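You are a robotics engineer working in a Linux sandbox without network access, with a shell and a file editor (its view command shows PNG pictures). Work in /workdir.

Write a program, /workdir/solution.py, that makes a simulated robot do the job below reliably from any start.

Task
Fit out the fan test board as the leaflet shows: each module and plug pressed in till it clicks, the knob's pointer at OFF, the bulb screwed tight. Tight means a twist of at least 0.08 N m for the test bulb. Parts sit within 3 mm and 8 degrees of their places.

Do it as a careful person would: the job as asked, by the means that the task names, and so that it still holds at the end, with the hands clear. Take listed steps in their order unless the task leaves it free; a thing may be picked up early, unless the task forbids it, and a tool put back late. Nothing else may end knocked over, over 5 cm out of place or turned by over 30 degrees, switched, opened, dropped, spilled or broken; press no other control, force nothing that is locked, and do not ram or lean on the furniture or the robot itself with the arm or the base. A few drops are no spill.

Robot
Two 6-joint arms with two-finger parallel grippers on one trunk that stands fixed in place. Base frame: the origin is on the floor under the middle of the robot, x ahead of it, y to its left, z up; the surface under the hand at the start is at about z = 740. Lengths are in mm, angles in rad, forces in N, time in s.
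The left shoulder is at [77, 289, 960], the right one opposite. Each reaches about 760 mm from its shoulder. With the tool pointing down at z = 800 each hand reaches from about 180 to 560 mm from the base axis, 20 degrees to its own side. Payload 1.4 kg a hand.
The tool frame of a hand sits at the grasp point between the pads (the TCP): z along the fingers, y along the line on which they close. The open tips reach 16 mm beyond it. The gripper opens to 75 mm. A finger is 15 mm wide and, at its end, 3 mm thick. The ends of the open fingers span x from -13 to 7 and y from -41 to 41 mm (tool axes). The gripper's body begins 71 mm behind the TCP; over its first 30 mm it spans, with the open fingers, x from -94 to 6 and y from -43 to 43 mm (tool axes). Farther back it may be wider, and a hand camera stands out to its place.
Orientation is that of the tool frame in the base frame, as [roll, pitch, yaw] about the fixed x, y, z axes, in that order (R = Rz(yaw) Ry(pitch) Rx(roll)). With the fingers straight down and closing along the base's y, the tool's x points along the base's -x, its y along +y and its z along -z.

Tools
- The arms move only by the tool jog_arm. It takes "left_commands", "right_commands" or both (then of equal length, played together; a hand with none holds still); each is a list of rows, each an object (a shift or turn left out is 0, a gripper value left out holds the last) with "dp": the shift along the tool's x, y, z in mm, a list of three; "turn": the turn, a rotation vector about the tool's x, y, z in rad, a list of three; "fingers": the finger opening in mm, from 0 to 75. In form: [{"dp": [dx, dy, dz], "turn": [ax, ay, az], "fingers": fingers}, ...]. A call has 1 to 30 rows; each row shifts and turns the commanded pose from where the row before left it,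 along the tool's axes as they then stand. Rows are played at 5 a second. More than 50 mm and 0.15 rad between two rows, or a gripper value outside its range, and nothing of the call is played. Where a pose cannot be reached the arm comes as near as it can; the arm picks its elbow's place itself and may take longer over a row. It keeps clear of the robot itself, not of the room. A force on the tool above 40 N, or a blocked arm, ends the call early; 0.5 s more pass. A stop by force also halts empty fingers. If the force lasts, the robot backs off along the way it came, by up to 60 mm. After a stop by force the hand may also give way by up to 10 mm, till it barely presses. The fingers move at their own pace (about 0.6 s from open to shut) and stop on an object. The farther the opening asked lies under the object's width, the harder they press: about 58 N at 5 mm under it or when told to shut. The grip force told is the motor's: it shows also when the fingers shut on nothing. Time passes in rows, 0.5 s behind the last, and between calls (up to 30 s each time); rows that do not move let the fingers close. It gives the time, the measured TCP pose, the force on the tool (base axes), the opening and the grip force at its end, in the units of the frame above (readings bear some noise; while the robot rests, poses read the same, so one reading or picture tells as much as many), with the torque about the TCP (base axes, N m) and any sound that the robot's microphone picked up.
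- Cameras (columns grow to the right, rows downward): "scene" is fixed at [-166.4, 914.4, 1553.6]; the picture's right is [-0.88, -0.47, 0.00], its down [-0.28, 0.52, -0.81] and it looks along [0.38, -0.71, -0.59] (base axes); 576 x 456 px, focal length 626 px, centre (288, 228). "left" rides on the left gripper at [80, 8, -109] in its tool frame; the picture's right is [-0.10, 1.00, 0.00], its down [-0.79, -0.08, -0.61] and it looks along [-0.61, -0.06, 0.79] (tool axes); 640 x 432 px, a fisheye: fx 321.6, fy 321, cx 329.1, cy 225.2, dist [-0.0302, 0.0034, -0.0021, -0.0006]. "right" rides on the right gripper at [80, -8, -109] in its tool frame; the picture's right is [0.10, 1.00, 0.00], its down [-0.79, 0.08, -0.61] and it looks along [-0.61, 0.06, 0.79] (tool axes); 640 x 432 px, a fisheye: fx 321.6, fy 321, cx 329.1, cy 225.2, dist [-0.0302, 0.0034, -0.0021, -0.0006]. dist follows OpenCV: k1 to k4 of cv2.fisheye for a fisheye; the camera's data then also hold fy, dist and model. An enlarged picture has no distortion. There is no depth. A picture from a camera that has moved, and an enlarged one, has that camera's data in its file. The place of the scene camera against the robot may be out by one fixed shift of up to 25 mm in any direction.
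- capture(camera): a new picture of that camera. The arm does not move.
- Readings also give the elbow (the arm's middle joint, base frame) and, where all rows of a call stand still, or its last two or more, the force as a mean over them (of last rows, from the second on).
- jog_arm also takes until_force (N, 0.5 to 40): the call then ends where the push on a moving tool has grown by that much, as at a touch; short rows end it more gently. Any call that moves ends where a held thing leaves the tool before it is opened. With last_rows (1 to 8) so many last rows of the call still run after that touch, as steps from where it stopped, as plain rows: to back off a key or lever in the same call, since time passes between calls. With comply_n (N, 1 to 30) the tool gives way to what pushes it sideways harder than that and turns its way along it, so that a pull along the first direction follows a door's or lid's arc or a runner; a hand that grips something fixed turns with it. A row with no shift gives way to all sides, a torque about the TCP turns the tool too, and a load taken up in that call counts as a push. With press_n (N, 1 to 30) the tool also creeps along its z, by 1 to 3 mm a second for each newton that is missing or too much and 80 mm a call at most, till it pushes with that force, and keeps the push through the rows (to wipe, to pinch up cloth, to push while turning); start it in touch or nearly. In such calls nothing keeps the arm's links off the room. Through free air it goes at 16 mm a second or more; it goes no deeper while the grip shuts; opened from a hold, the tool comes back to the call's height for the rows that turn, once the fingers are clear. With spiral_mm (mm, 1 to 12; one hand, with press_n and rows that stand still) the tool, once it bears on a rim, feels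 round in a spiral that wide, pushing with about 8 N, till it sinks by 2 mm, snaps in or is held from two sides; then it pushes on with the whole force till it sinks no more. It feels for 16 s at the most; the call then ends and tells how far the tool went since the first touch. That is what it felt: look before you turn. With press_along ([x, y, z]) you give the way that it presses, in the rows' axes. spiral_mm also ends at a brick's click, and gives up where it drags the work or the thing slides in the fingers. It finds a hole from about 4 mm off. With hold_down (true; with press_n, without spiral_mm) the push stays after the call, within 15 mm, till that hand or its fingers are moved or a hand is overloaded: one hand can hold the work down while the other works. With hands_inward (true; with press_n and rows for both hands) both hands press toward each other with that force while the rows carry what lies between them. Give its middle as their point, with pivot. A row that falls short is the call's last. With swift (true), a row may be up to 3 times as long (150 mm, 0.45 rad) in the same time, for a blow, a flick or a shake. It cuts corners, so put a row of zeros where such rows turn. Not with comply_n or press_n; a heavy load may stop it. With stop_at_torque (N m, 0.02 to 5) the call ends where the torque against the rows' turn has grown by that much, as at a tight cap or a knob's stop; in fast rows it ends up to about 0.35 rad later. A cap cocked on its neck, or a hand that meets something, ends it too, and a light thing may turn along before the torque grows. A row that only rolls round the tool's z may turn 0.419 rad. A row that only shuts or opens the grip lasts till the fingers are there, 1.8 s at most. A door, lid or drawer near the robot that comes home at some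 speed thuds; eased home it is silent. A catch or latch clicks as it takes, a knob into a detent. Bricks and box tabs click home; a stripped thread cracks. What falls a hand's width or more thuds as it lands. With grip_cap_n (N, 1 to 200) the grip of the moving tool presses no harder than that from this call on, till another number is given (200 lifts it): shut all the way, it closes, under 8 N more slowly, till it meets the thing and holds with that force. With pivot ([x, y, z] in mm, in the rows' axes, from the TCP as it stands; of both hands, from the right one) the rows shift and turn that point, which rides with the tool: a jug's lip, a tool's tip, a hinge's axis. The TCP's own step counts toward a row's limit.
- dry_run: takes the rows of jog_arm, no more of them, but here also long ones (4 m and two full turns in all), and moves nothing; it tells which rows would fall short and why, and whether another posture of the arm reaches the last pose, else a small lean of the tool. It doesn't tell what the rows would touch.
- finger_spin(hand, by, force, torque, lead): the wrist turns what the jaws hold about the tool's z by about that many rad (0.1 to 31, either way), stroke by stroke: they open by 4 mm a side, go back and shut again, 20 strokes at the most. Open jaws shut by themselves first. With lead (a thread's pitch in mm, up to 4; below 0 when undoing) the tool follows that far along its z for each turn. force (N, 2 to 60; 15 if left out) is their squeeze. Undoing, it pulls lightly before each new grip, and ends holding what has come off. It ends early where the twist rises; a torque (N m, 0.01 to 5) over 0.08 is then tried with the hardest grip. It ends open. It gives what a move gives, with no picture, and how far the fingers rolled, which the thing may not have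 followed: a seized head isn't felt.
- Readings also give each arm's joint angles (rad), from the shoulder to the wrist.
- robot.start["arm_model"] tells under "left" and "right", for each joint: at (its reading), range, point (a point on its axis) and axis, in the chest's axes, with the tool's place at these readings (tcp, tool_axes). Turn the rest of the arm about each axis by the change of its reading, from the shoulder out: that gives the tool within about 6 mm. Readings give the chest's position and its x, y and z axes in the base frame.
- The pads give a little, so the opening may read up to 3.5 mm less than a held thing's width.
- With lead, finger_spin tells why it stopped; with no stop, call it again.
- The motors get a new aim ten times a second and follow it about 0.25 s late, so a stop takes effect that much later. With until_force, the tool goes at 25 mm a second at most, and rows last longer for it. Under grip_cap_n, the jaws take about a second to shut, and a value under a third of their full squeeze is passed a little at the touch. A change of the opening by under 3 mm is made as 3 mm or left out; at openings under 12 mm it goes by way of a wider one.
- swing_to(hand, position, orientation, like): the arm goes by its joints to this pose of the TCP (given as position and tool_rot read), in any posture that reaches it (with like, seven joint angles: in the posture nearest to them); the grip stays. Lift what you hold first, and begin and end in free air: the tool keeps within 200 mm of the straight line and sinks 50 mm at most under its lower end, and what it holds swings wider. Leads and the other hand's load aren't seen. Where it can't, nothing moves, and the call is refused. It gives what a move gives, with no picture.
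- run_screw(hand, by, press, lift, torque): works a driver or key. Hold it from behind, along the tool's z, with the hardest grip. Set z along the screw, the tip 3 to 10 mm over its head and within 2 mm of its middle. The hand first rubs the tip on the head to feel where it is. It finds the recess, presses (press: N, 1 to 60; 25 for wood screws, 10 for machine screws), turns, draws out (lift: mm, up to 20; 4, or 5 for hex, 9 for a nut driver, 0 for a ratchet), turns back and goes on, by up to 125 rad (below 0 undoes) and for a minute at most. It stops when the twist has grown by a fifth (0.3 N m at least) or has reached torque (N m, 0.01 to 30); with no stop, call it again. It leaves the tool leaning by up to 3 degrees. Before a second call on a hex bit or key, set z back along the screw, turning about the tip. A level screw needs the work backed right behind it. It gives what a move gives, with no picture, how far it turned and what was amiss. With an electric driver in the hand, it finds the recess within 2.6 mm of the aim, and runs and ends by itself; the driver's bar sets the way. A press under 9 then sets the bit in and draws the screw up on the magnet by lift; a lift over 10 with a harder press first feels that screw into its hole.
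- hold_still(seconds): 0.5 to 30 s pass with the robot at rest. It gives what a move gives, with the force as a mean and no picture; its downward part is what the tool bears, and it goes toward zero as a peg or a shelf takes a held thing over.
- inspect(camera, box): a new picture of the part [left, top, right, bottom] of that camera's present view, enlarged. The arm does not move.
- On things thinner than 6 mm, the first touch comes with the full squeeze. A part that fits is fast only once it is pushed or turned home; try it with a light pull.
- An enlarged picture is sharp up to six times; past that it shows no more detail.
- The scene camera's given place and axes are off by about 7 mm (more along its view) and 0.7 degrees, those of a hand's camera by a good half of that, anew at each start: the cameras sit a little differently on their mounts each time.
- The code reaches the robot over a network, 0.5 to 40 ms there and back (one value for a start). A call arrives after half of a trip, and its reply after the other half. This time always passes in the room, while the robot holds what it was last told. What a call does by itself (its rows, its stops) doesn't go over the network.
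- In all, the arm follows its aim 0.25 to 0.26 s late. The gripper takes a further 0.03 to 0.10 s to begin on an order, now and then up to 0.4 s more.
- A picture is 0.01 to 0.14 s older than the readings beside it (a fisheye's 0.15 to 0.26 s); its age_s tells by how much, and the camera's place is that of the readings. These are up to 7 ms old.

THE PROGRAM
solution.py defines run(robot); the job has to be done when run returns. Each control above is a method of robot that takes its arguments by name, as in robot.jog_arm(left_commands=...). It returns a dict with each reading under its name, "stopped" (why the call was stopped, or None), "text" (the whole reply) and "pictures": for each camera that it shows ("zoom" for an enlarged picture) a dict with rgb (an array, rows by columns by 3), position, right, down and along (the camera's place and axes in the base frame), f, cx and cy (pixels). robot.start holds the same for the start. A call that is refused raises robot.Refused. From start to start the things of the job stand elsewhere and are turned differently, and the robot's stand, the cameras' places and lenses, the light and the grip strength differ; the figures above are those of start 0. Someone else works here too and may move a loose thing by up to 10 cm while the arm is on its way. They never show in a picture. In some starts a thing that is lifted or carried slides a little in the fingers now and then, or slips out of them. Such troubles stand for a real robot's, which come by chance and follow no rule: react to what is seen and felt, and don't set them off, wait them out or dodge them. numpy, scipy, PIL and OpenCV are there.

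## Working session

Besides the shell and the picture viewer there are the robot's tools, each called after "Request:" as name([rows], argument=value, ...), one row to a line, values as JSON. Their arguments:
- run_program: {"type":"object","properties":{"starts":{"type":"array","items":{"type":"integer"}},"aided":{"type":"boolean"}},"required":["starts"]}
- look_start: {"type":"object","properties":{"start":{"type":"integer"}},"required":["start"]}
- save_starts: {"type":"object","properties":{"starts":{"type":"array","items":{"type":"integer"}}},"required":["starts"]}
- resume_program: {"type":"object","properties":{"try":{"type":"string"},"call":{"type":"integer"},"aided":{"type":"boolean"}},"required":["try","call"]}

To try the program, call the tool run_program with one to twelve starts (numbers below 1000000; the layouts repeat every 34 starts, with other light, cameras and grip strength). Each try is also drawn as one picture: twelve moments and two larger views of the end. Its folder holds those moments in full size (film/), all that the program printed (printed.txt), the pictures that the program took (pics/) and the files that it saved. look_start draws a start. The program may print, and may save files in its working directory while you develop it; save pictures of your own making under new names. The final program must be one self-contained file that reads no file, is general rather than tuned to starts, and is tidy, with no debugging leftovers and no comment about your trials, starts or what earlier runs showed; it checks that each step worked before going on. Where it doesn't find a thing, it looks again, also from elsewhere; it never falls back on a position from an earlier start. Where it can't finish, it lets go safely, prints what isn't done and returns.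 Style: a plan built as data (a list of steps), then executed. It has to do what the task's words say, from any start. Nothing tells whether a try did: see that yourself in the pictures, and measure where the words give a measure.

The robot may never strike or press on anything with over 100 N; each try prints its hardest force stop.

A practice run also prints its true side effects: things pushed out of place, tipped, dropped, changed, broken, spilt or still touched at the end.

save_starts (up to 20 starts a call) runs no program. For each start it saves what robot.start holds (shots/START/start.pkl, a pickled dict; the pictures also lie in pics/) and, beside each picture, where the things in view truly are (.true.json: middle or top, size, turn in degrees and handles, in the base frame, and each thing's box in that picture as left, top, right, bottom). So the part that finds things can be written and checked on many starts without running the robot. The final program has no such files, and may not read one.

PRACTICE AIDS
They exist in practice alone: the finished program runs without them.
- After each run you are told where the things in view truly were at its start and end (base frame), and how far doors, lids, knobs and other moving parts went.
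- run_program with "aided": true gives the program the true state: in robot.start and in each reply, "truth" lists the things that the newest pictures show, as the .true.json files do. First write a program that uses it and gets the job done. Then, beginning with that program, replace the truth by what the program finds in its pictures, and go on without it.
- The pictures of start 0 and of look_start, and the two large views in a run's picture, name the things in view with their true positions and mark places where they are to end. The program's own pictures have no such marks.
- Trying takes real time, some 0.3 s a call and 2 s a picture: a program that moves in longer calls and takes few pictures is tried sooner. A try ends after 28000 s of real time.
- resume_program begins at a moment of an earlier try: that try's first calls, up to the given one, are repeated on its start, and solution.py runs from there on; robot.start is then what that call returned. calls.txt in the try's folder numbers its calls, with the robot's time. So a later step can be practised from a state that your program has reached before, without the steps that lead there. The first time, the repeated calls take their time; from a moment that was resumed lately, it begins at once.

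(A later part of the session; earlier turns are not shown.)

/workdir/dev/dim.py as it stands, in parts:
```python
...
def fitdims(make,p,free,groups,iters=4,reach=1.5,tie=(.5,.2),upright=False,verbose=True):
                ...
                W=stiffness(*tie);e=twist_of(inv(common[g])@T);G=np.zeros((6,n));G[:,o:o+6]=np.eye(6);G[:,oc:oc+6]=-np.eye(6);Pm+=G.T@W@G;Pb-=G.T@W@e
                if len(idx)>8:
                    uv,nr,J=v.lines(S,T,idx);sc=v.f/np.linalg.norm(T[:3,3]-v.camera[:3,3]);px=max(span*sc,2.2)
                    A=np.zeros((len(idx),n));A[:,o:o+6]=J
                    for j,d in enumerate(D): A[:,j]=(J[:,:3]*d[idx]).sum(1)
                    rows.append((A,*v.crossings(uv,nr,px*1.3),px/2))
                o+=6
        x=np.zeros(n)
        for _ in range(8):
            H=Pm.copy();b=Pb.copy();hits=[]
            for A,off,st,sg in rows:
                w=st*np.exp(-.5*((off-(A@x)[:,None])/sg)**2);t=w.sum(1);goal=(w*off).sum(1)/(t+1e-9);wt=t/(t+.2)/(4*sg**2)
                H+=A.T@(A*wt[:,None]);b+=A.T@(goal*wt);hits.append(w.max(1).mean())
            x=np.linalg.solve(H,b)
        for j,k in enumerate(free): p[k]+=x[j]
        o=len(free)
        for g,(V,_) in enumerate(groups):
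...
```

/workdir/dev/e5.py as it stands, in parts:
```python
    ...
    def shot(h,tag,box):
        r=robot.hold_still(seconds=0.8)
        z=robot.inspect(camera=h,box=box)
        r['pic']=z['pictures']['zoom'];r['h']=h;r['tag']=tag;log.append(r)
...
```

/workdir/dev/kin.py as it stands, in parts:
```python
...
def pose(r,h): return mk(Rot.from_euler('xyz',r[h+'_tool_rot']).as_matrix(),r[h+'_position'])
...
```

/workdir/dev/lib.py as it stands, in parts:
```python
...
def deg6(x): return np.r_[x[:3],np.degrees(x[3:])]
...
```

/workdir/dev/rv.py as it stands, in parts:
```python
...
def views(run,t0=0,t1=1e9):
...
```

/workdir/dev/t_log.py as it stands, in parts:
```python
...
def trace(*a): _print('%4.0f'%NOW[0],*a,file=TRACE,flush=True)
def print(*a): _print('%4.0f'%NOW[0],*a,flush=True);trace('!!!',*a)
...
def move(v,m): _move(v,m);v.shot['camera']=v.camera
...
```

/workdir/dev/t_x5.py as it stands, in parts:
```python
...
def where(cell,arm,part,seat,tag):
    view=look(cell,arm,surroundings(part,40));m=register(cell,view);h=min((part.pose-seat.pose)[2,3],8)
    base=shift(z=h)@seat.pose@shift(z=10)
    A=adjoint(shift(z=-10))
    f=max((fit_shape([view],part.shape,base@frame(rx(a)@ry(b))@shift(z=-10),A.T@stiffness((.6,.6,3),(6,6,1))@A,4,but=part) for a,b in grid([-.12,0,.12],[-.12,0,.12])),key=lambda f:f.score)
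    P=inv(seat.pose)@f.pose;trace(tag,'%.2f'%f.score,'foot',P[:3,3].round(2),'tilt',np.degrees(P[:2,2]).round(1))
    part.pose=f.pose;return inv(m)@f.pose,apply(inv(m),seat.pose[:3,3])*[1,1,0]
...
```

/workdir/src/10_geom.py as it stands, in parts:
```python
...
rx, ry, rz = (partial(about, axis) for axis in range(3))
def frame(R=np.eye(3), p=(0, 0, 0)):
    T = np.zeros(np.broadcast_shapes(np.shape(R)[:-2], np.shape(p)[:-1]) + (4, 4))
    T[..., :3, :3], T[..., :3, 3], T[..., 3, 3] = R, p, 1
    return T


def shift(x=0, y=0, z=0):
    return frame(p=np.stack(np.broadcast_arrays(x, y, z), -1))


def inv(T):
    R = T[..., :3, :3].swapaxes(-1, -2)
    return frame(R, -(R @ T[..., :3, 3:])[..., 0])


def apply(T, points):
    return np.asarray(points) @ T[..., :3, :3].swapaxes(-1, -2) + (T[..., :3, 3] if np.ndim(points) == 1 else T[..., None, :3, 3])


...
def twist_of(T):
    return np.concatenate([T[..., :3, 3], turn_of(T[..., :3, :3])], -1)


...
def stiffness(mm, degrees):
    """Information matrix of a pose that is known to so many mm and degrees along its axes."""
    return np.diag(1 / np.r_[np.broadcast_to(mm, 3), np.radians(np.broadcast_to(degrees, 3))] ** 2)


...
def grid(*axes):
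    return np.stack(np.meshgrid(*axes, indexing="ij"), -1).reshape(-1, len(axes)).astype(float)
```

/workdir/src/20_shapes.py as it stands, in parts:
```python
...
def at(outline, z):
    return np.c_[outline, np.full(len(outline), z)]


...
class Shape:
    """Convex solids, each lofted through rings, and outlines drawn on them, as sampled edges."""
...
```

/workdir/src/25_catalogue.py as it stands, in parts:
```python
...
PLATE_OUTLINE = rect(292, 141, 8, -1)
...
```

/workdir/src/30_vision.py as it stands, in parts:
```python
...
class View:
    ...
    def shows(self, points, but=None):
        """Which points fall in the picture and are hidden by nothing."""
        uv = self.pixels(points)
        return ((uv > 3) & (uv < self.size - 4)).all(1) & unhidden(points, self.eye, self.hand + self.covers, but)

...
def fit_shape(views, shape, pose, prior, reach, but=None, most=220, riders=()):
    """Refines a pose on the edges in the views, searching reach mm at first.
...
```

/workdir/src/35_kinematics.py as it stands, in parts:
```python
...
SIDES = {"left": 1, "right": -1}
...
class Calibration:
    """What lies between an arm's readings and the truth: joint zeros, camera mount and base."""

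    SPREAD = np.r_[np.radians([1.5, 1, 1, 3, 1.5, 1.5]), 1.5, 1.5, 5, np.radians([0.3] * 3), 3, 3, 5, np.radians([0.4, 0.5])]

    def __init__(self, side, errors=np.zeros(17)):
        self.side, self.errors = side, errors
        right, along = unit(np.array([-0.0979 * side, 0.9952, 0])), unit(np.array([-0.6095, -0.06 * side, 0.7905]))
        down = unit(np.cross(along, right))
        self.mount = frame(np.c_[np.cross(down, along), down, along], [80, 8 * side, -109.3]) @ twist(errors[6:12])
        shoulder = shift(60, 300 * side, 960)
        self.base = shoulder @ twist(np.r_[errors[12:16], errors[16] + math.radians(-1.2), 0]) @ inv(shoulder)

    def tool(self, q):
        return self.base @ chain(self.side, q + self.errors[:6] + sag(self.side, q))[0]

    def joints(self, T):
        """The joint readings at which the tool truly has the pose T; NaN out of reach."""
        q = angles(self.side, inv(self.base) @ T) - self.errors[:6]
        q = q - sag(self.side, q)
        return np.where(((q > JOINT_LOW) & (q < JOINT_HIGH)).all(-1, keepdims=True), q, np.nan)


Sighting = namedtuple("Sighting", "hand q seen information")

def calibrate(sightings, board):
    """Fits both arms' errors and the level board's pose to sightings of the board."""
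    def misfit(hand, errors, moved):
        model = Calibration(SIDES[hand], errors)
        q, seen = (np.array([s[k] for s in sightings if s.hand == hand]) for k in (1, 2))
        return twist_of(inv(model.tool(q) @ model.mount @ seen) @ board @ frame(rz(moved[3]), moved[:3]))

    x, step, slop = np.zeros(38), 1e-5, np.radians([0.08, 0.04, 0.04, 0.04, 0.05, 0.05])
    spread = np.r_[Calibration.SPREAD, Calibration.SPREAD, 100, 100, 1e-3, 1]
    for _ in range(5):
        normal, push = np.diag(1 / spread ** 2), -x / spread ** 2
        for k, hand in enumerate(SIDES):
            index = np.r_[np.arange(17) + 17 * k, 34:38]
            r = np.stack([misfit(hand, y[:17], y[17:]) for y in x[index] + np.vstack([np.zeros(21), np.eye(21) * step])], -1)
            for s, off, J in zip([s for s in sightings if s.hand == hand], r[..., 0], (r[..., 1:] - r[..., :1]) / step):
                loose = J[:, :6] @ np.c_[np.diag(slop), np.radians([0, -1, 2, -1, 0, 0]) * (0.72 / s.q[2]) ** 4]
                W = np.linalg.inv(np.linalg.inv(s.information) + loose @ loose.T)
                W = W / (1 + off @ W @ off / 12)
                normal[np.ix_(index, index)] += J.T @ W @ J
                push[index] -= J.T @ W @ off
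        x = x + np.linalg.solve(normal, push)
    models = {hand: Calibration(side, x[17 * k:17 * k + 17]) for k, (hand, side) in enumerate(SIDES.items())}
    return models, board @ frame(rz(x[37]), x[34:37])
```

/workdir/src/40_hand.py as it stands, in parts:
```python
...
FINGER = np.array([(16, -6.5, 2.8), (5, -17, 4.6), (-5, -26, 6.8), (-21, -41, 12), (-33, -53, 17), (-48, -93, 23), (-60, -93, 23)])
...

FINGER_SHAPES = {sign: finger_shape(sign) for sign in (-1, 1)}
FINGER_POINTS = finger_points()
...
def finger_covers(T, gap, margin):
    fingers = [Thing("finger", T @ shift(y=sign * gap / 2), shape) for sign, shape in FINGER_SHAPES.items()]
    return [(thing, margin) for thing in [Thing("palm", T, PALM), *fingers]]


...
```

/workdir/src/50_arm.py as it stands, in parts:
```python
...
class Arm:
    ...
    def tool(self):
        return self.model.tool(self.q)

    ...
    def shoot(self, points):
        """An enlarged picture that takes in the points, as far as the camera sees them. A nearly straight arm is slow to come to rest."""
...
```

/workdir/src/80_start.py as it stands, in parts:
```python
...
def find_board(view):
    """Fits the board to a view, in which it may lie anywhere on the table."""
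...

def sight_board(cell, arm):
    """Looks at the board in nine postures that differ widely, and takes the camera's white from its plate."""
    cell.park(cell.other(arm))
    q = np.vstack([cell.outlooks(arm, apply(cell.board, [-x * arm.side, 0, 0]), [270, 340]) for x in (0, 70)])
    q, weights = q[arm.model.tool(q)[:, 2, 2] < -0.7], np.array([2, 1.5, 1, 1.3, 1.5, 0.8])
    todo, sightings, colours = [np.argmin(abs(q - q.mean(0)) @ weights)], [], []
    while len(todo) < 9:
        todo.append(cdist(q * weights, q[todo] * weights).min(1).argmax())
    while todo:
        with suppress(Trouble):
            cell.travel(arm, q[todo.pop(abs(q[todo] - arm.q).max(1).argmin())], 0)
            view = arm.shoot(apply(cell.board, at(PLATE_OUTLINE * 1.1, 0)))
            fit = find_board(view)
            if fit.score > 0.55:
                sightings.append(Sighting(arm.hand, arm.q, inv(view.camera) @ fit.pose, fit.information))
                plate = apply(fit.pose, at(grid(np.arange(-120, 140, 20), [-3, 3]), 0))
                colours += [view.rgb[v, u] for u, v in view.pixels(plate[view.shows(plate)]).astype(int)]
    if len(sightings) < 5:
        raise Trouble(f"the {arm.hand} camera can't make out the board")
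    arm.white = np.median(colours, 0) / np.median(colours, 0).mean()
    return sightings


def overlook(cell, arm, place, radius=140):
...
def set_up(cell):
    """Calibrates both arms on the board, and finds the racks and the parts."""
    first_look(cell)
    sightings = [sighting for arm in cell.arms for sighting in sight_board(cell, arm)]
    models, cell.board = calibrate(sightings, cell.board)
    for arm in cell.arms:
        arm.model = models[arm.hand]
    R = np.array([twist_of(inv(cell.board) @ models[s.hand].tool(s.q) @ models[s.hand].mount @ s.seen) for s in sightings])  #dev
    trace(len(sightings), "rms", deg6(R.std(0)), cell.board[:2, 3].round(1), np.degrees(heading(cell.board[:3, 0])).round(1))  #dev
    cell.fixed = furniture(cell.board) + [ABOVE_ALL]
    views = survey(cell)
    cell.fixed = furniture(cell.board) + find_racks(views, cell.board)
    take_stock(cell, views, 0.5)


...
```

View /workdir/tmp/m.png

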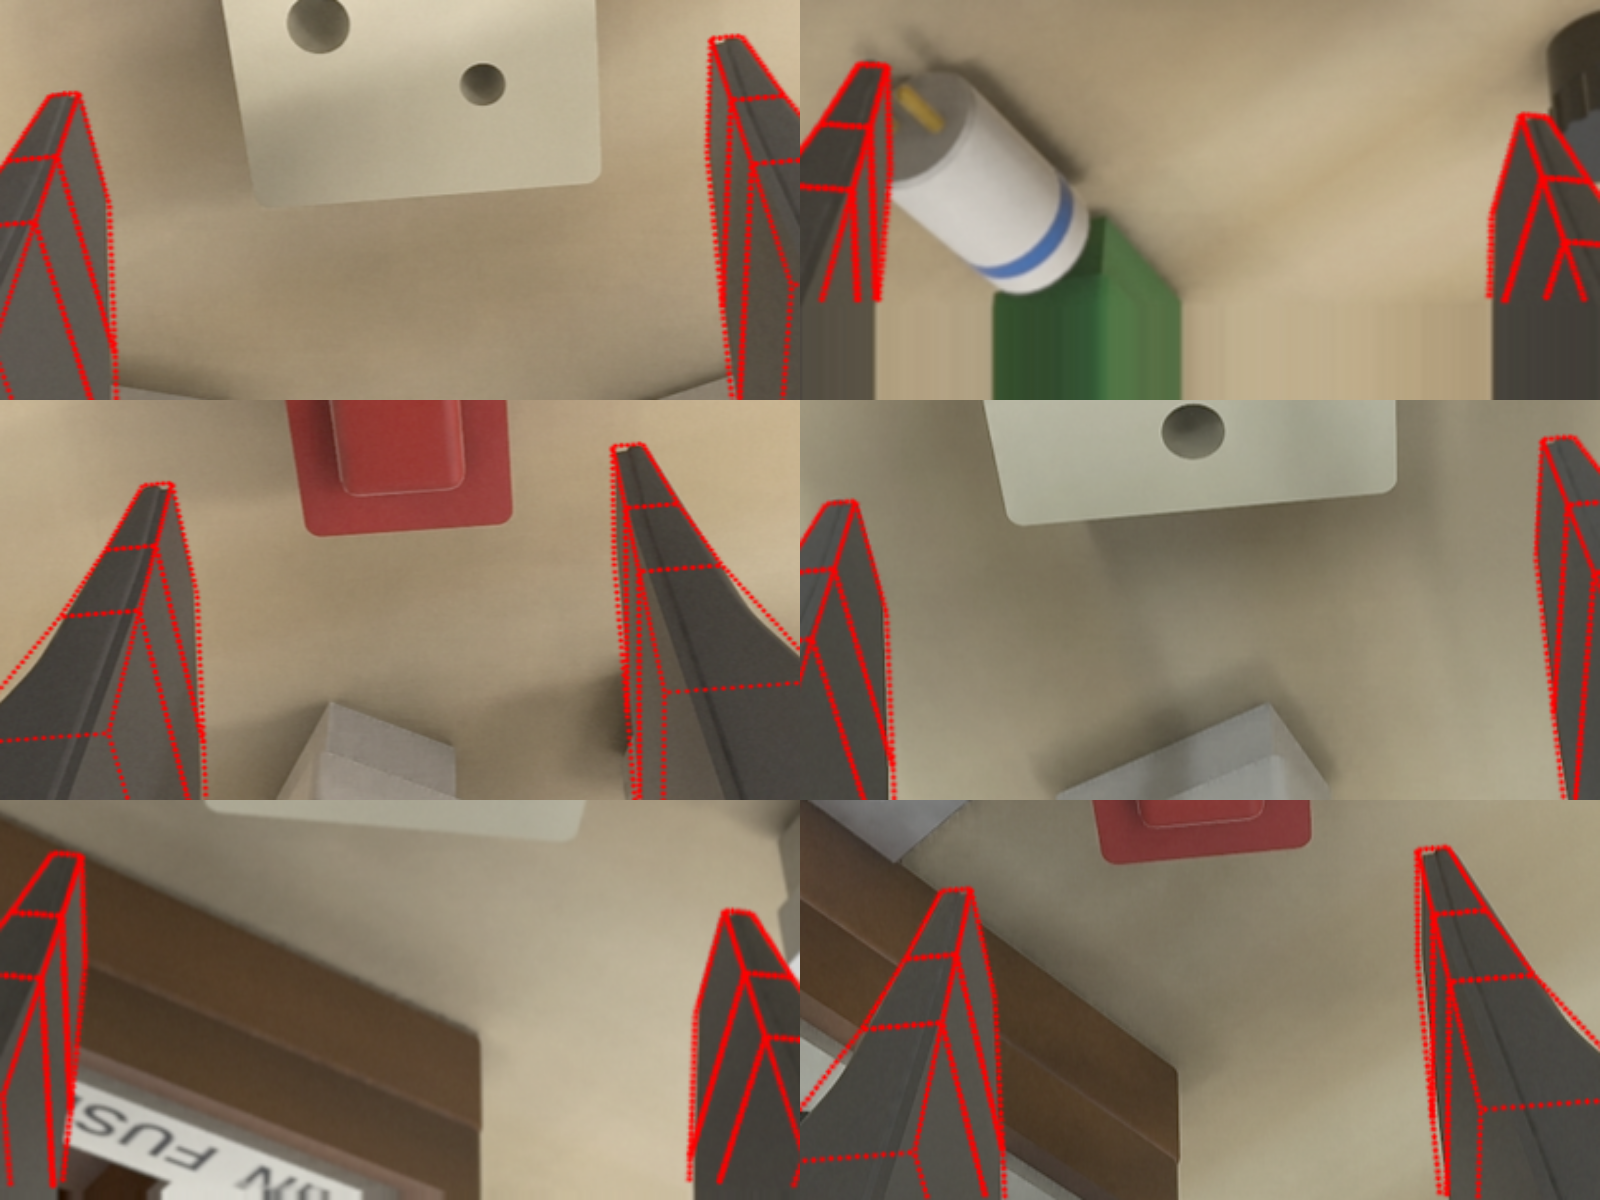

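```bash
cd /workdir && cat > dev/f4.py <<'E'
from dev.rv import *
def tips(gap):
    z,back,thick=FINGER[:3].T
    line=np.vstack([np.c_[back,0*z,z][::-1],[6.5,0,16],np.c_[6.5+0*z,thick,z]])+[0,gap/2,0]
    return Shape([],[(line[k:k+2]*[1,sign,1],[1,0,0]) for sign in (-1,1) for k in range(len(line)-1)],0.5)
if __name__=='__main__':
  out={}
  for run in sorted(os.listdir('runs'))[::-1]:
    s=int(run.split('start')[1])
    if run[:3] not in ('035','032','030') or s in {k for k,_ in out}: continue
    L,V=views(run,0,1e9)
    for hand in SIDES:
        R=[];M=Calibration(SIDES[hand],L['errors'][hand]).mount
        for v in V:
            m=v.shot
            if m['hand']!=hand or m['part'] is not None or m['gap']<30 or v.f<500: continue
            v.hand=[];v.camera=M;v.eye=M[:3,3]
            if not v.shows(np.array([[6,m['gap']/2+8,-5],[6,-m['gap']/2-8,-5]])).all(): continue
            f=fit_shape([v],tips(m['gap']),np.eye(4),stiffness(4,.1),5)
            if f.score>.6: R.append(np.r_[f.pose[:3,3],f.score])
        if R:
            R=np.array(R);x=np.median(R,0);e=L['errors'][hand][6:12]
            cam=inv(M)[:3,:3]@x[:3]
            out[s,hand]=np.r_[cam,e[:3]]
            print(run,hand,len(R),x,'mad',np.median(abs(R-x),0)[:3],'cam',cam,'mount',deg6(e),flush=True)
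  pickle.dump(out,open('tmp/f4.pkl','wb'))
  for hand in SIDES:
    A=np.array([v for k,v in out.items() if k[1]==hand]);print(hand,np.median(A,0),A.mean(0),A.std(0))
E
python3 -m dev.f4
```

```text
035_start29 left 14 [-0.22 -0.15 -1.91  0.73] mad [0.08 0.02 0.36] cam [-0.13  1.34 -1.37] mount [-0.22  0.41  6.38  0.48 -0.08  0.08]
035_start29 right 7 [ 0.23  0.55 -1.48  0.79] mad [0.1  0.01 0.33] cam [ 0.58  0.76 -1.28] mount [-2.54  2.88  6.42  0.1   0.02  0.34]
035_start28 left 13 [-0.31 -0.36 -2.19  0.78] mad [0.14 0.02 0.35] cam [-0.33  1.61 -1.52] mount [ 1.37 -0.52 -2.91  0.2   0.09 -0.14]
035_start28 right 5 [-0.39 -0.01 -2.33  0.73] mad [0.04 0.01 0.12] cam [-0.04  1.74 -1.6 ] mount [ 2.8   0.49  1.52 -0.15  0.21  0.02]
035_start27 left 7 [-0.25 -0.2  -2.08  0.71] mad [0.05 0.   0.06] cam [-0.18  1.5  -1.47] mount [-0.33  0.43  1.89 -0.25 -0.13 -0.11]
035_start27 right 10 [-0.53  0.05 -1.72  0.82] mad [0.13 0.02 0.29] cam [ 0.    1.48 -1.04] mount [ 1.42  1.39 -9.    0.24  0.18  0.02]
035_start26 left 11 [-0.5  -0.39 -3.04  0.81] mad [0.1  0.02 0.22] cam [-0.33  2.27 -2.09] mount [ 1.83 -2.47  4.17  0.48  0.18 -0.  ]
035_start26 right 7 [-0.22  0.26 -3.25  0.72] mad [0.09 0.04 0.14] cam [ 0.23  2.18 -2.43] mount [-1.97 -2.52 -5.34  0.12 -0.18  0.07]
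035_start25 left 11 [-0.64 -0.41 -1.52  0.78] mad [0.06 0.03 0.18] cam [-0.35  1.47 -0.78] mount [ 3.43  2.02  6.03 -0.21  0.02 -0.14]
035_start25 right 4 [-0.29 -0.33 -1.65  0.81] mad [0.09 0.02 0.11] cam [-0.36  1.21 -1.15] mount [ 3.75  0.44 -1.55  0.14  0.15 -0.25]
035_start24 left 6 [-0.4  -0.5  -2.16  0.78] mad [0.14 0.03 0.28] cam [-0.47  1.68 -1.43] mount [ 2.44 -0.8  -0.74 -0.   -0.07 -0.26]
035_start24 right 16 [-0.44 -0.35 -2.44  0.76] mad [0.16 0.01 0.33] cam [-0.4   1.81 -1.69] mount [ 2.37 -1.74  0.18  0.23  0.12 -0.29]
035_start23 left 9 [-0.5   0.14 -1.24  0.79] mad [0.05 0.01 0.26] cam [ 0.2   1.14 -0.69] mount [-1.86 -1.54  6.83  0.2   0.04  0.26]
035_start23 right 12 [-0.36  0.08 -1.95  0.83] mad [0.12 0.01 0.27] cam [ 0.05  1.49 -1.32] mount [-0.41 -0.54 -5.03 -0.07  0.15 -0.07]
035_start22 left 13 [-0.7  -0.14 -1.87  0.77] mad [0.13 0.02 0.14] cam [-0.06  1.71 -1.03] mount [-0.74  0.72  4.06 -0.25  0.25  0.11]
035_start22 right 12 [-2.89  1.29 -5.92  0.76] mad [0.05 0.01 0.1 ] cam [ 1.01  5.97 -2.9 ] mount [-1.38 -1.84 -2.65  0.52 -0.04  0.13]
035_start21 left 6 [-0.29 -0.06 -1.97  0.77] mad [0.04 0.02 0.11] cam [-0.05  1.44 -1.38] mount [-0.14  0.84 -2.57  0.07 -0.42 -0.36]
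035_start21 right 13 [-0.25 -0.   -1.5   0.77] mad [0.1  0.02 0.27] cam [-0.03  1.11 -1.04] mount [ 0.45  1.   -3.98  0.05  0.06  0.04]
035_start20 left 9 [-0.29 -0.28 -0.39  0.76] mad [0.08 0.01 0.15] cam [-0.25  0.49 -0.11] mount [ 0.72  1.11  5.43 -0.29  0.14 -0.09]
035_start20 right 6 [-0.24  0.3  -3.16  0.74] mad [0.09 0.02 0.21] cam [ 0.27  2.14 -2.34] mount [-2.79 -2.1  -7.71  0.04 -0.31  0.25]
032_start9 left 12 [-0.74 -0.38 -2.09  0.74] mad [0.15 0.02 0.24] cam [-0.31  1.89 -1.17] mount [-0.34 -3.3  -2.03 -0.11 -0.18 -0.12]
032_start9 right 11 [-0.19 -0.42 -2.03  0.76] mad [0.12 0.02 0.44] cam [-0.43  1.37 -1.5 ] mount [ 2.67 -0.28 -1.99 -0.27  0.21 -0.13]
032_start7 left 8 [-0.27 -0.18 -2.56  0.72] mad [0.04 0.01 0.11] cam [-0.15  1.8  -1.85] mount [ 1.6   1.73  0.57 -0.12  0.22 -0.07]
032_start7 right 2 [ 0.01  0.15 -2.87  0.74] mad [0.   0.01 0.05] cam [ 0.15  1.76 -2.27] mount [-1.54 -1.34 -3.45  0.15  0.07  0.13]
032_start6 left 6 [-0.6   0.08 -2.16  0.78] mad [0.08 0.01 0.26] cam [ 0.15  1.79 -1.35] mount [ 0.25 -2.65  6.05  0.14  0.15  0.19]
032_start6 right 13 [-0.78  0.37 -2.39  0.77] mad [0.12 0.04 0.22] cam [ 0.33  2.1  -1.4 ] mount [-1.2  -3.1  -0.41  0.18  0.38  0.57]
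032_start5 left 22 [-0.18  0.04 -2.16  0.76] mad [0.11 0.02 0.24] cam [ 0.05  1.46 -1.6 ] mount [ 0.99 -3.28  3.71  0.14 -0.14 -0.32]
032_start5 right 22 [ 0.05 -0.26 -1.31  0.75] mad [0.14 0.02 0.31] cam [-0.26  0.74 -1.08] mount [ 0.29 -0.85  5.46  0.02  0.01 -0.05]
032_start2 left 9 [-0.15  0.07 -2.56  0.74] mad [0.09 0.02 0.24] cam [ 0.08  1.67 -1.95] mount [ 2.68  0.98 -3.82  0.26  0.02 -0.21]
032_start2 right 13 [-0.51 -0.26 -1.49  0.76] mad [0.07 0.01 0.18] cam [-0.32  1.29 -0.88] mount [-0.09  0.53 -2.4   0.13 -0.13 -0.19]
032_start19 left 10 [-0.44  0.07 -1.81  0.72] mad [0.15 0.03 0.42] cam [ 0.11  1.45 -1.16] mount [-1.11 -0.05 -1.01  0.07 -0.06 -0.03]
032_start19 right 8 [-0.07  0.23 -0.73  0.79] mad [0.21 0.03 0.33] cam [ 0.22  0.52 -0.52] mount [-5.    0.64 -6.23  0.04 -0.35  0.22]
032_start18 left 11 [-0.36  0.18 -1.86  0.72] mad [0.13 0.03 0.25] cam [ 0.21  1.4  -1.26] mount [ 1.44 -1.55 -3.25  0.14  0.02 -0.2 ]
032_start18 right 10 [ 0.24  0.65 -1.14  0.75] mad [0.11 0.02 0.32] cam [ 0.67  0.56 -1.01] mount [-0.78  1.93 -5.71  0.01  0.22  0.13]
032_start17 left 4 [-0.14  0.25 -3.66  0.73] mad [0.05 0.02 0.18] cam [ 0.27  2.32 -2.83] mount [-5.66 -3.18 -1.18  0.18 -0.23  0.42]
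032_start17 right 15 [-0.39  0.16 -1.16  0.77] mad [0.15 0.02 0.36] cam [ 0.13  1.03 -0.68] mount [-0.98 -0.24 -0.3   0.35 -0.09  0.16]
032_start12 left 10 [-0.66 -0.08 -2.04  0.77] mad [0.09 0.02 0.15] cam [-0.03  1.77 -1.21] mount [-2.44  0.   -2.14  0.16 -0.49 -0.1 ]
032_start12 right 12 [-0.52  0.   -2.53  0.79] mad [0.13 0.01 0.18] cam [-0.04  1.96 -1.68] mount [-0.41 -0.47 -8.2  -0.03  0.31  0.04]
032_start11 left 10 [-0.3   0.3  -2.11  0.8 ] mad [0.13 0.01 0.26] cam [ 0.34  1.5  -1.51] mount [-0.17 -2.36 -3.41  0.3   0.14  0.08]
032_start11 right 7 [-0.83  0.07 -2.39  0.72] mad [0.07 0.01 0.1 ] cam [-0.02  2.12 -1.39] mount [ 0.87 -3.27 -5.27  0.07 -0.04 -0.15]
032_start1 left 1 [-0.22  0.11 -1.95  0.8 ] mad [0. 0. 0.] cam [ 0.13  1.36 -1.42] mount [-3.67  1.   -8.58 -0.01 -0.06  0.22]
032_start1 right 15 [-0.41  0.25 -1.95  0.78] mad [0.13 0.01 0.22] cam [ 0.21  1.54 -1.28] mount [-2.11  0.33  6.88  0.05 -0.2   0.07]
032_start0 left 10 [-0.37 -0.12 -2.19  0.75] mad [0.13 0.02 0.37] cam [-0.09  1.64 -1.51] mount [-1.62 -0.16  1.91  0.19 -0.32 -0.14]
032_start0 right 12 [-0.33  0.03 -2.02  0.76] mad [0.21 0.01 0.38] cam [-0.01  1.5  -1.39] mount [ 0.16 -1.25 -7.8   0.1  -0.16 -0.14]
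030_start8 left 9 [-0.37  0.08 -2.04  0.78] mad [0.11 0.01 0.09] cam [ 0.11  1.53 -1.4 ] mount [-0.05 -0.54 -3.8   0.27 -0.26 -0.25]
030_start8 right 9 [-0.27  0.01 -1.66  0.74] mad [0.18 0.04 0.27] cam [-0.01  1.23 -1.14] mount [-2.22  0.45 -5.58 -0.33  0.09  0.4 ]
030_start4 left 14 [-0.22 -0.18 -2.3   0.78] mad [0.11 0.02 0.22] cam [-0.16  1.59 -1.68] mount [ 2.46 -2.86 -2.14  0.16  0.08 -0.27]
030_start4 right 4 [-0.2  -0.13 -1.46  0.77] mad [0.16 0.01 0.22] cam [-0.16  1.03 -1.04] mount [-0.29  2.33 -1.92  0.02 -0.36 -0.31]
030_start3 left 3 [-0.37 -0.63 -1.55  0.79] mad [0.06 0.   0.02] cam [-0.6   1.28 -0.97] mount [ 0.11 -1.24  7.45  0.29  0.1  -0.1 ]
030_start3 right 11 [-0.44  0.09 -1.24  0.81] mad [0.11 0.01 0.16] cam [ 0.04  1.11 -0.7 ] mount [-0.26 -0.25 -1.26  0.03 -0.05 -0.06]
030_start16 left 11 [-0.05 -0.46 -0.17  0.74] mad [0.16 0.02 0.35] cam [-0.45  0.18 -0.08] mount [ 1.14 -1.12  2.94  0.16  0.39  0.27]
030_start16 right 5 [ 0.02 -0.38 -1.93  0.74] mad [0.06 0.03 0.16] cam [-0.38  1.14 -1.56] mount [ 4.15  1.07  4.18  0.13  0.14 -0.46]
030_start15 left 8 [-0.38  0.19 -1.91  0.76] mad [0.05 0.05 0.28] cam [ 0.22  1.45 -1.3 ] mount [-1.64  0.62 -8.36  0.19 -0.21 -0.07]
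030_start15 right 12 [-0.11 -0.06 -1.13  0.76] mad [0.12 0.01 0.3 ] cam [-0.08  0.78 -0.83] mount [-0.43  2.69 -1.11 -0.23 -0.3  -0.24]
030_start13 left 6 [-0.02 -0.36 -1.44  0.8 ] mad [0.15 0.   0.27] cam [-0.36  0.92 -1.11] mount [-3.49  1.2  -6.06  0.44 -0.39  0.06]
030_start13 right 13 [-0.32 -0.28 -2.68  0.74] mad [0.06 0.02 0.2 ] cam [-0.32  1.87 -1.94] mount [ 3.07  0.65 10.41  0.02  0.05 -0.54]
030_start10 left 10 [-0.56  0.42 -1.33  0.77] mad [0.14 0.02 0.19] cam [ 0.47  1.22 -0.74] mount [-4.48 -2.82  2.11  0.11 -0.09  0.25]
030_start10 right 6 [-0.42  0.02 -2.61  0.74] mad [0.11 0.02 0.32] cam [-0.04  1.95 -1.79] mount [-1.95  0.53 -1.6  -0.47 -0.48 -0.17]
left [-0.06  1.5  -1.37 -0.14 -0.52 -0.74] [-0.07  1.48 -1.31 -0.26 -0.67  0.26] [0.26 0.42 0.53 2.17 1.62 4.45]
right [-0.01  1.48 -1.32 -0.41  0.33 -1.99] [ 0.03  1.57 -1.41 -0.15 -0.08 -1.84] [0.33 0.96 0.55 2.1  1.59 4.76]
```

```bash
cd /workdir && head -8 runs/035_start22/trace.txt && cat src/60_cell.py && cat > dev/f5.py <<'E'
from dev.rv import *
def sights(run):
    L,V=views(run,0,400);V=[v for v in V if not v.shot['parts']]
    n=next(k for k,v in enumerate(V) if k>15 and v.shot['hand']=='right' and not np.allclose(v.camera,Calibration(-1).tool(v.shot['q'])@Calibration(-1).mount,atol=1e-3))
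    S=[];first=len(V[:n])-18
    for v in V[max(first,1):n]:
        m=v.shot;v.hand=finger_covers(Calibration(SIDES[m['hand']]).tool(m['q']),m['gap'],1.0)
        fit=find_board(v)
        if fit.score>.55: S.append((m['hand'],m['q'],inv(v.camera)@fit.pose,fit.information,fit.score))
    return L,S
if __name__=='__main__':
    L,S=sights(sys.argv[1]);SS=[Sighting(*s[:4]) for s in S]
    models,board=calibrate(SS,L['board'])
    for s in S: print(s[0],s[1],round(s[4],2),deg6(twist_of(inv(board)@models[s[0]].tool(s[1])@models[s[0]].mount@s[2])))
    for h in SIDES: e=models[h].errors;print(np.degrees(e[:6]),deg6(e[6:12]),e[12:15],np.degrees(e[15:]))
E
python3 -m dev.f5 035_start22
```

```text
   7 board 0.86 [575.  80. 788.]
  78 18 rms [0.4 0.4 0.3 0.1 0.1 0.1] [581.8  82.6] -89.2
  83 vantage 0.98 right [-0.  0.  1.] 320.0
  88 vantage -2.28 right [-0.5 -0.5  0.7] 320.0
  91 vantage -0.44 right [-0.8 -0.5  0.4] 320.0
  93 vantage -0.26 right [-0.8 -0.2  0.5] 320.0
  99 vantage 0.25 right [-0.2  0.1  1. ] 370.0
 102 vantage 1.06 right [-0.  0.  1.] 320.0
# ---------------------------------------------------------------- both arms in the room

SIGHT = unit(np.array([-0.3, 0, 0.95]))


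class Cell:
    """The two arms, what they hold and what stands round them."""

    def __init__(self, robot):
        self.arms = [Arm(robot, hand) for hand in SIDES]
        self.board, self.fixed, self.parts, self.fitted = np.eye(4), [], [], []
        self.last_seen, self.tried, self.shunned, self.at_hand, self.ghosts = None, None, [], [], []
        self.due = 0
        self.rng = np.random.default_rng(0)

    @property
    def clicks(self):
        return sum(arm.clicks for arm in self.arms)

    def other(self, arm):
        return self.arms[arm is self.arms[0]]

    def around(self, part):
        return [t for t in self.fixed + self.parts if t is not part]

    def holder(self, part):
        return next((arm for arm in self.arms if arm.part is part), None)

    def forget(self, part):
        self.parts.remove(part)
        self.last_seen = part.middle
        self.ghosts.append(part.middle)

    def shun(self):
        """Takes note that the last grip didn't lead anywhere."""
        self.shunned += [self.tried] * (self.tried is not None)

    def balls(self, arm, q, gap=None):
        centres, radii = arm_balls(arm.model, q, arm.gap if gap is None else gap)
        if arm.part:
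            corners = arm.part.shape.corners[::1 + len(arm.part.shape.corners) // 40]
            centres = np.concatenate([centres, apply(arm.model.tool(q) @ arm.held, corners)], -2)
            radii = np.r_[radii, np.zeros(len(corners))]
        return centres, radii

    def room(self, arm, q, gap=None):
        """How near the arm comes to anything, at each of the joint angles q."""
        balls, other = self.balls(arm, q, gap), self.other(arm)
        return np.minimum(clearance(*balls, self.around(arm.part)), apart(*balls, *self.balls(other, other.q)) - 12)

    def travel(self, arm, goal, fingers=None):
        """Takes the arm to the joint angles goal, on a way that keeps clear of everything."""
        gap = arm.gap if fingers is None else max(fingers, arm.gap)
        ends = np.array([arm.q, goal])
        tight, tools = self.room(arm, ends, gap), arm.model.tool(ends)

        def passable(growth, a, b):
            q = np.linspace(a, b, 3 + int(abs(b - a).max() / 0.035))
            away = cdist(arm.model.tool(q)[:, :3, 3], tools[:, :3, 3]) + 150 * cdist(q, ends)
            return (self.room(arm, q, gap) > np.minimum((tight - 1 + growth * away).min(1), 22)).all()

        lifts = np.array([shift(z=up) @ T @ shift(z=-back) for T in tools for up, back in grid([0, 30, 70, 120, 180], [0, 50])[1:]])
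        hubs = arm.model.joints(pointing(self.rng.uniform([250, -150, 950], [480, 330, 1060], (40, 3)) * [1, arm.side, 1],
                                         self.rng.uniform(-1.5, 1.5, 40), self.rng.uniform(0, 0.7, 40)))
        nodes = np.vstack([arm.model.joints(lifts), hubs, ends + [0.2, 0, 0, 0, 0, 0]])
        nodes = nodes[np.isfinite(nodes).all(1)]
        nodes = np.vstack([ends, nodes[self.room(arm, nodes, gap) > min(8, *tight)]])
        way = next(filter(None, (lazy_route(nodes, partial(passable, growth)) for growth in (0.12, 0.05, 0))), None)
        if way is None:
            raise Trouble("no clear way")
        for node in nodes[way[1:]]:
            arm.follow(np.linspace(arm.q, node, 12), 180, fingers)

    def park(self, arm):
        home = np.radians([-20 if arm.side > 0 else -5, -20, 111, 76, 90, 0])
        if abs(arm.q - home).max() > 0.05:
            self.travel(arm, home)
            arm.anchor()

    def outlooks(self, arm, target, distances):
        """Joint angles, clear of everything, from which the arm's camera sees the target past the fingers."""
        yaw, tilt, distance = grid(np.radians(np.arange(-165, 180, 15)), np.radians(np.arange(-30, 61, 10)), distances).T
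        q = arm.model.joints(pointing(target, yaw, tilt) @ frame(p=-np.outer(distance, SIGHT) - arm.model.mount[:3, 3]))
        q = q[q[:, 2] > 0.65]
        return q[self.room(arm, q) > 25]


left [0.3  0.55 1.17 1.09 1.58 0.04] 0.83 [ 0.05 -0.59 -0.17 -0.11  0.04 -0.02]
left [0.66 0.25 1.84 0.48 1.97 0.55] 0.87 [-0.29  0.03  0.58  0.03 -0.02  0.08]
left [ 0.14  0.07  2.07  0.35  1.32 -0.3 ] 0.92 [ 0.02 -0.11  0.17 -0.01  0.   -0.05]
left [ 0.02  0.55  1.55  0.63  0.98 -0.9 ] 0.9 [ 0.43  0.15 -0.13  0.03 -0.04 -0.1 ]
left [-0.15  0.75  1.06  1.25  0.88 -1.42] 0.9 [ 0.62 -0.08 -0.25  0.08 -0.01 -0.03]
left [ 0.33  0.96  0.67  1.28  1.33 -0.68] 0.87 [-0.23 -0.05  0.53 -0.05 -0.06  0.09]
left [ 0.76  0.73  1.03  1.22  2.06 -1.89] 0.87 [-0.43 -0.09 -0.23 -0.19  0.14  0.03]
left [0.72 0.92 0.75 1.42 2.26 1.48] 0.82 [-0.09 -0.06 -0.29 -0.05  0.05  0.03]
left [-0.11  0.87  0.79  1.39  1.05  1.74] 0.86 [ 0.06 -0.12 -0.4   0.14 -0.13  0.02]
right [0.73 0.31 1.77 0.42 1.86 0.37] 0.8 [-0.49 -0.66  0.3   0.06 -0.07  0.  ]
right [0.75 0.67 1.37 0.56 2.02 0.63] 0.77 [-0.02  0.21  0.19  0.04 -0.06 -0.1 ]
right [0.91 0.76 1.03 1.03 2.19 1.07] 0.83 [ 0.05  0.22  0.01  0.01  0.02 -0.02]
right [0.77 0.78 0.88 1.02 1.8  0.46] 0.81 [ 0.53  0.7   0.45 -0.07 -0.03 -0.18]
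right [0.56 0.72 1.19 0.71 1.58 0.04] 0.74 [-0.54  0.27  0.02 -0.1   0.    0.05]
right [ 0.51  0.73  1.28  0.5   1.22 -0.42] 0.84 [ 0.38 -0.25 -0.26 -0.07  0.03  0.03]
right [ 0.42  0.28  1.83  0.37  1.33 -0.28] 0.83 [ 0.02 -0.06 -0.15  0.02 -0.03  0.01]
right [ 0.2   0.65  1.24  0.9   0.95 -0.99] 0.86 [-0.18 -0.14 -0.    0.04  0.02  0.02]
right [ 0.39  0.98  0.69  1.13  1.15 -0.84] 0.84 [-0.8   1.07  0.2  -0.03  0.02 -0.  ]
[-0.86  0.43  0.21 -0.55 -1.32  3.33] [-0.74  0.72  4.06 -0.25  0.25  0.11] [ 0.86  2.46 -3.09] [ 0.32 -0.25]
[ 1.36  0.02 -0.22 -2.78  1.69  0.01] [-1.38 -1.84 -2.65  0.52 -0.04  0.13] [-0.86 -2.46 -6.79] [-0.25  0.14]
```

```bash
cd /workdir && ./snap.sh before_fingers && cat > dev/_e.py <<'E'
from dev.ed import *
sub('src/40_hand.py','''FINGER_SHAPES =''','''def finger_outline(gap):
    """The outline of the fingertips as their own hand's camera sees it, to which their rounded ends seem a little short."""
    z, back, thick = FINGER[:3].T
    line = np.vstack([np.c_[back, 0 * z, z][::-1], [6.5, 0, 16], np.c_[6.5 + 0 * z, thick, z]]) + [-0.35, gap / 2, -2]
    return Shape([], [(line[k:k + 2] * [1, sign, 1], [1, 0, 0]) for sign in (-1, 1) for k in range(len(line) - 1)], 0.5)


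FINGER_SHAPES =''')
sub('src/35_kinematics.py','''Sighting = namedtuple("Sighting", "hand q seen information")''','''# The pose in which a hand's camera has seen the board or, with own, the fingers of that hand.
Sighting = namedtuple("Sighting", "hand q seen own information")''')
sub('src/35_kinematics.py','''to sightings of the board."""''','''to the sightings."""''')
sub('src/35_kinematics.py','''        q, seen = (np.array([s[k] for s in sightings if s.hand == hand]) for k in (1, 2))
        return twist_of(inv(model.tool(q) @ model.mount @ seen) @ board @ frame(rz(moved[3]), moved[:3]))
''','''        q, seen, own = (np.array([s[k] for s in sightings if s.hand == hand]) for k in (1, 2, 3))
        due = np.where(own[:, None, None], np.eye(4), inv(model.tool(q)) @ board @ frame(rz(moved[3]), moved[:3]))
        return twist_of(inv(model.mount @ seen) @ due)
''')
sub('src/35_kinematics.py','1.5, 1.5, 5, np.radians([0.3] * 3)','2.2, 2.2, 5, np.radians([0.35] * 3)')
sub('src/35_kinematics.py','for _ in range(5):','for _ in range(8):')
sub('src/80_start.py','''def sight_board(cell, arm):''','''def sight_fingers(arm, views):
    """Measures the open fingers in views of their own camera; the list of sightings is empty if they don't show clearly."""
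    for view in views:
        view.move(arm.model.mount @ inv(view.camera))
        view.hand = []
    outline = finger_outline(arm.gap)
    fit = max((fit_shape(views, outline, shift(*near), stiffness(5, 0.1), 4) for near in grid([-4, 0, 4], [-4, 0, 4])), key=lambda fit: fit.score)
    trace("fingers %.2f" % fit.score, fit.pose[:3, 3])  #dev
    return [Sighting(arm.hand, arm.q, inv(arm.model.mount) @ fit.pose, True, stiffness((0.2, 0.15, 0.45), 5))] * (fit.score > 0.55)


def sight_board(cell, arm):''')
sub('src/80_start.py','''todo, sightings, colours = [np.argmin(abs(q - q.mean(0)) @ weights)], [], []''','''todo, views, sightings, colours = [np.argmin(abs(q - q.mean(0)) @ weights)], [], [], []''')
sub('src/80_start.py','''argmin())], 0)
            view = arm.shoot(apply(cell.board, at(PLATE_OUTLINE * 1.1, 0)))
''','''argmin())], 50)
            view = arm.shoot(np.vstack([apply(cell.board, at(PLATE_OUTLINE * 1.1, 0)), apply(arm.tool, grid([6], [-38, 38], [-12]))]))
            views.append(view)
''')
sub('src/80_start.py','inv(view.camera) @ fit.pose, fit.information))','inv(view.camera) @ fit.pose, False, fit.information))')
sub('src/80_start.py','''mean()
    return sightings
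''','''mean()
    return sightings + sight_fingers(arm, views)
''')
sub('src/80_start.py','''@ s.seen) for s in sightings])  #dev''','''@ s.seen) for s in sightings if not s.own])  #dev
    trace("own", [(models[s.hand].mount @ s.seen)[:3, 3].round(2).tolist() for s in sightings if s.own])  #dev''')
E
python3 -m dev._e && cat > dev/f6.py <<'E'
from dev.f5 import *
class A: pass
for run in ('035_start22','035_start20','032_start17','030_start16'):
    L,S=sights(run);SS=[Sighting(*s[:3],False,s[3]) for s in S]
    m0,b0=calibrate(SS,L['board'])
    _,V=views(run,0,1e9)
    for hand in SIDES:
        a=A();a.hand=hand;a.model=Calibration(SIDES[hand]);a.q=np.ones(6);R=[]
        for v in V:
            m=v.shot
            if m['hand']!=hand or m['part'] is not None or m['gap']<30 or v.f<500: continue
            v.hand=[];v.camera=a.model.mount;v.eye=v.camera[:3,3]
            if not v.shows(np.array([[6,m['gap']/2+8,-5],[6,-m['gap']/2-8,-5]])).all(): continue
            a.gap=m['gap'];R+=sight_fingers(a,[v])
            if len(R)==5: break
        R.sort(key=lambda s:(a.model.mount@s.seen)[2,3]);SS.append(R[len(R)//2])
    m1,b1=calibrate(SS,L['board'])
    print(run,b0[:2,3],b1[:2,3])
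    for models,board in ((m0,b0),(m1,b1)):
        print(' rms',deg6(np.array([twist_of(inv(board)@models[s.hand].tool(s.q)@models[s.hand].mount@s.seen) for s in SS if not s.own]).std(0)),'own',[(models[s.hand].mount@s.seen)[:3,3] for s in SS if s.own])
        for h in SIDES: e=models[h].errors;print('   ',np.degrees(e[:6]),deg6(e[6:12]),e[12:15],np.degrees(e[15:]))
E
python3 -m dev.f6
```

```text
fingers 0.82 [ 3.08  0.3  -2.09]
fingers 0.68 [ 3.16  0.34 -2.29]
fingers 0.66 [ 3.16  0.35 -2.46]
fingers 0.69 [ 3.52  0.32 -2.82]
fingers 0.83 [ 3.29  0.32 -2.3 ]
fingers 0.74 [-6.79  3.22 -2.97]
fingers 0.79 [-6.54  3.16 -3.57]
fingers 0.75 [-6.58  3.21 -3.48]
fingers 0.78 [-6.41  3.15 -3.7 ]
fingers 0.78 [-6.56  3.17 -3.27]
035_start22 [581.88  82.83] [582.43  83.15]
 rms [0.35 0.37 0.28 0.07 0.06 0.06] own [array([-0.21, -0.25,  0.03]), array([-2.03,  1.21, -2.67])]
    [-0.89  0.42  0.22 -0.54 -1.32  3.27] [-0.91  0.8   3.99 -0.25  0.29  0.07] [ 0.88  2.36 -3.21] [ 0.32 -0.25]
    [ 1.37  0.06 -0.2  -2.81  1.68  0.02] [-1.54 -2.96 -2.28  0.53 -0.    0.12] [-0.88 -2.36 -5.59] [-0.22  0.1 ]
 rms [0.36 0.42 0.27 0.08 0.06 0.06] own [array([-0.06, -0.04,  0.07]), array([-0.05,  0.09, -0.1 ])]
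    [-1.02  0.41  0.21 -0.54 -1.32  3.41] [-0.54  0.6   3.92 -0.26  0.22  0.17] [ 0.92  1.42 -3.01] [ 0.34 -0.23]
    [ 1.34  0.14 -0.14 -2.88  1.66  0.17] [-3.05 -6.14 -1.52  0.55  0.25 -0.04] [-0.92 -1.42 -2.32] [-0.19  0.02]
fingers 0.80 [ 4.93 -0.87 -1.58]
fingers 0.70 [ 5.   -0.88 -2.12]
fingers 0.70 [ 4.91 -0.9  -1.82]
fingers 0.77 [ 5.1  -0.86 -2.01]
fingers 0.82 [ 4.91 -0.84 -1.6 ]
fingers 0.69 [-6.11  4.55  3.91]
fingers 0.83 [-5.99  4.57  3.89]
fingers 0.76 [-5.63  4.51  3.06]
fingers 0.76 [-5.82  4.54  3.41]
fingers 0.89 [-6.15  4.56  4.25]
035_start20 [517.09  41.2 ] [516.74  42.34]
 rms [0.56 1.11 0.87 0.2  0.05 0.07] own [array([ 0.04, -0.33,  1.26]), array([ 0.13,  0.32, -0.6 ])]
    [-1.17  0.57  0.59  3.92  1.03  2.4 ] [ 0.72  1.24  5.33 -0.29  0.14 -0.1 ] [ 0.87  2.57 -4.43] [ 0.16 -0.54]
    [ 1.08  0.34  0.52 -0.88 -1.49  3.21] [-2.92 -2.33 -7.55  0.03 -0.28  0.22] [-0.87 -2.57 -3.11] [-0.12 -0.43]
 rms [0.59 1.04 0.87 0.21 0.05 0.07] own [array([-0.02, -0.04,  0.25]), array([ 0.05,  0.05, -0.17])]
    [-1.27  0.47  0.8   3.84  1.03  2.54] [ 1.23  1.88  4.56 -0.29  0.05  0.  ] [ 0.95  2.4  -5.17] [ 0.16 -0.56]
    [ 1.18  0.36  0.46 -0.85 -1.5   3.36] [-3.48 -2.53 -7.17  0.04 -0.17  0.1 ] [-0.95 -2.41 -3.03] [-0.11 -0.43]
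fingers 0.74 [-3.85  6.19 -2.69]
fingers 0.69 [-3.87  6.24 -2.83]
fingers 0.76 [-4.13  6.19 -2.4 ]
fingers 0.66 [-4.09  6.18 -2.43]
fingers 0.84 [-1.1   1.52  0.89]
fingers 0.72 [-0.97  1.51  0.4 ]
fingers 0.76 [-0.87  1.49  0.47]
fingers 0.77 [-1.1   1.51  0.82]
fingers 0.69 [-0.72  1.5  -0.  ]
032_start17 [436.26 -48.75] [436.38 -49.65]
 rms [0.46 0.72 0.4  0.15 0.12 0.09] own [array([ 0.07,  0.4 , -0.9 ]), array([0.06, 0.23, 0.83])]
    [-2.29  0.25  0.42  2.01  1.88  0.19] [-5.95 -3.41 -0.99  0.16 -0.08  0.33] [ 2.06  1.97 -4.6 ] [ 0.03 -0.2 ]
    [ 3.14 -0.64 -0.46 -5.2  -0.32  2.32] [-0.96 -0.22 -0.33  0.35 -0.09  0.16] [-2.06 -1.97 -2.23] [-0.21  0.67]
 rms [0.46 0.75 0.44 0.15 0.12 0.09] own [array([ 0.06,  0.05, -0.17]), array([0.  , 0.04, 0.25])]
    [-2.21  0.41  0.33  1.93  1.9   0.01] [-6.58 -3.78 -0.37  0.17  0.03  0.2 ] [ 1.99  2.1  -3.17] [ 0.02 -0.18]
    [ 3.06 -0.65 -0.4  -5.22 -0.32  2.44] [-1.36  0.18 -0.77  0.36  0.    0.06] [-2.   -2.1  -2.61] [-0.21  0.65]
fingers 0.69 [ 1.22 -2.49 -1.96]
fingers 0.67 [ 1.34 -2.46 -2.29]
fingers 0.64 [ 1.26 -2.46 -2.14]
fingers 0.70 [ 0.9  -2.55 -1.12]
fingers 0.72 [ 0.92 -2.6  -1.07]
fingers 0.74 [ 3.07 -5.2  -2.58]
fingers 0.72 [ 3.09 -5.2  -2.54]
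fingers 0.75 [ 3.15 -5.23 -2.77]
fingers 0.76 [ 2.87 -5.17 -1.97]
fingers 0.76 [ 3.02 -5.2  -2.42]
030_start16 [463.45  84.9 ] [463.2   85.48]
 rms [0.61 1.68 0.8  0.23 0.08 0.07] own [array([ 0.36, -0.54,  0.9 ]), array([ 0.13, -0.23, -0.3 ])]
    [-1.53 -0.01  0.59  4.26 -1.33 -1.8 ] [ 1.18 -0.9   2.66  0.14  0.35  0.32] [ 1.16  0.71 -2.88] [-0.09  0.4 ]
    [ 1.58 -0.1   0.64 -0.32  0.38 -2.35] [ 4.51  1.64  3.88  0.14  0.08 -0.41] [-1.16 -0.71 -2.96] [-0.18 -0.2 ]
 rms [0.62 1.75 0.79 0.23 0.08 0.08] own [array([ 0.1 , -0.08,  0.19]), array([ 0.04, -0.03, -0.1 ])]
    [-1.56 -0.05  0.65  4.3  -1.35 -1.52] [ 2.07 -0.24  2.24  0.16  0.18  0.49] [ 1.2   0.78 -4.08] [-0.09  0.32]
    [ 1.64 -0.08  0.62 -0.33  0.38 -2.45] [ 4.85  1.63  4.1   0.16  0.01 -0.34] [-1.19 -0.79 -2.85] [-0.17 -0.21]
```

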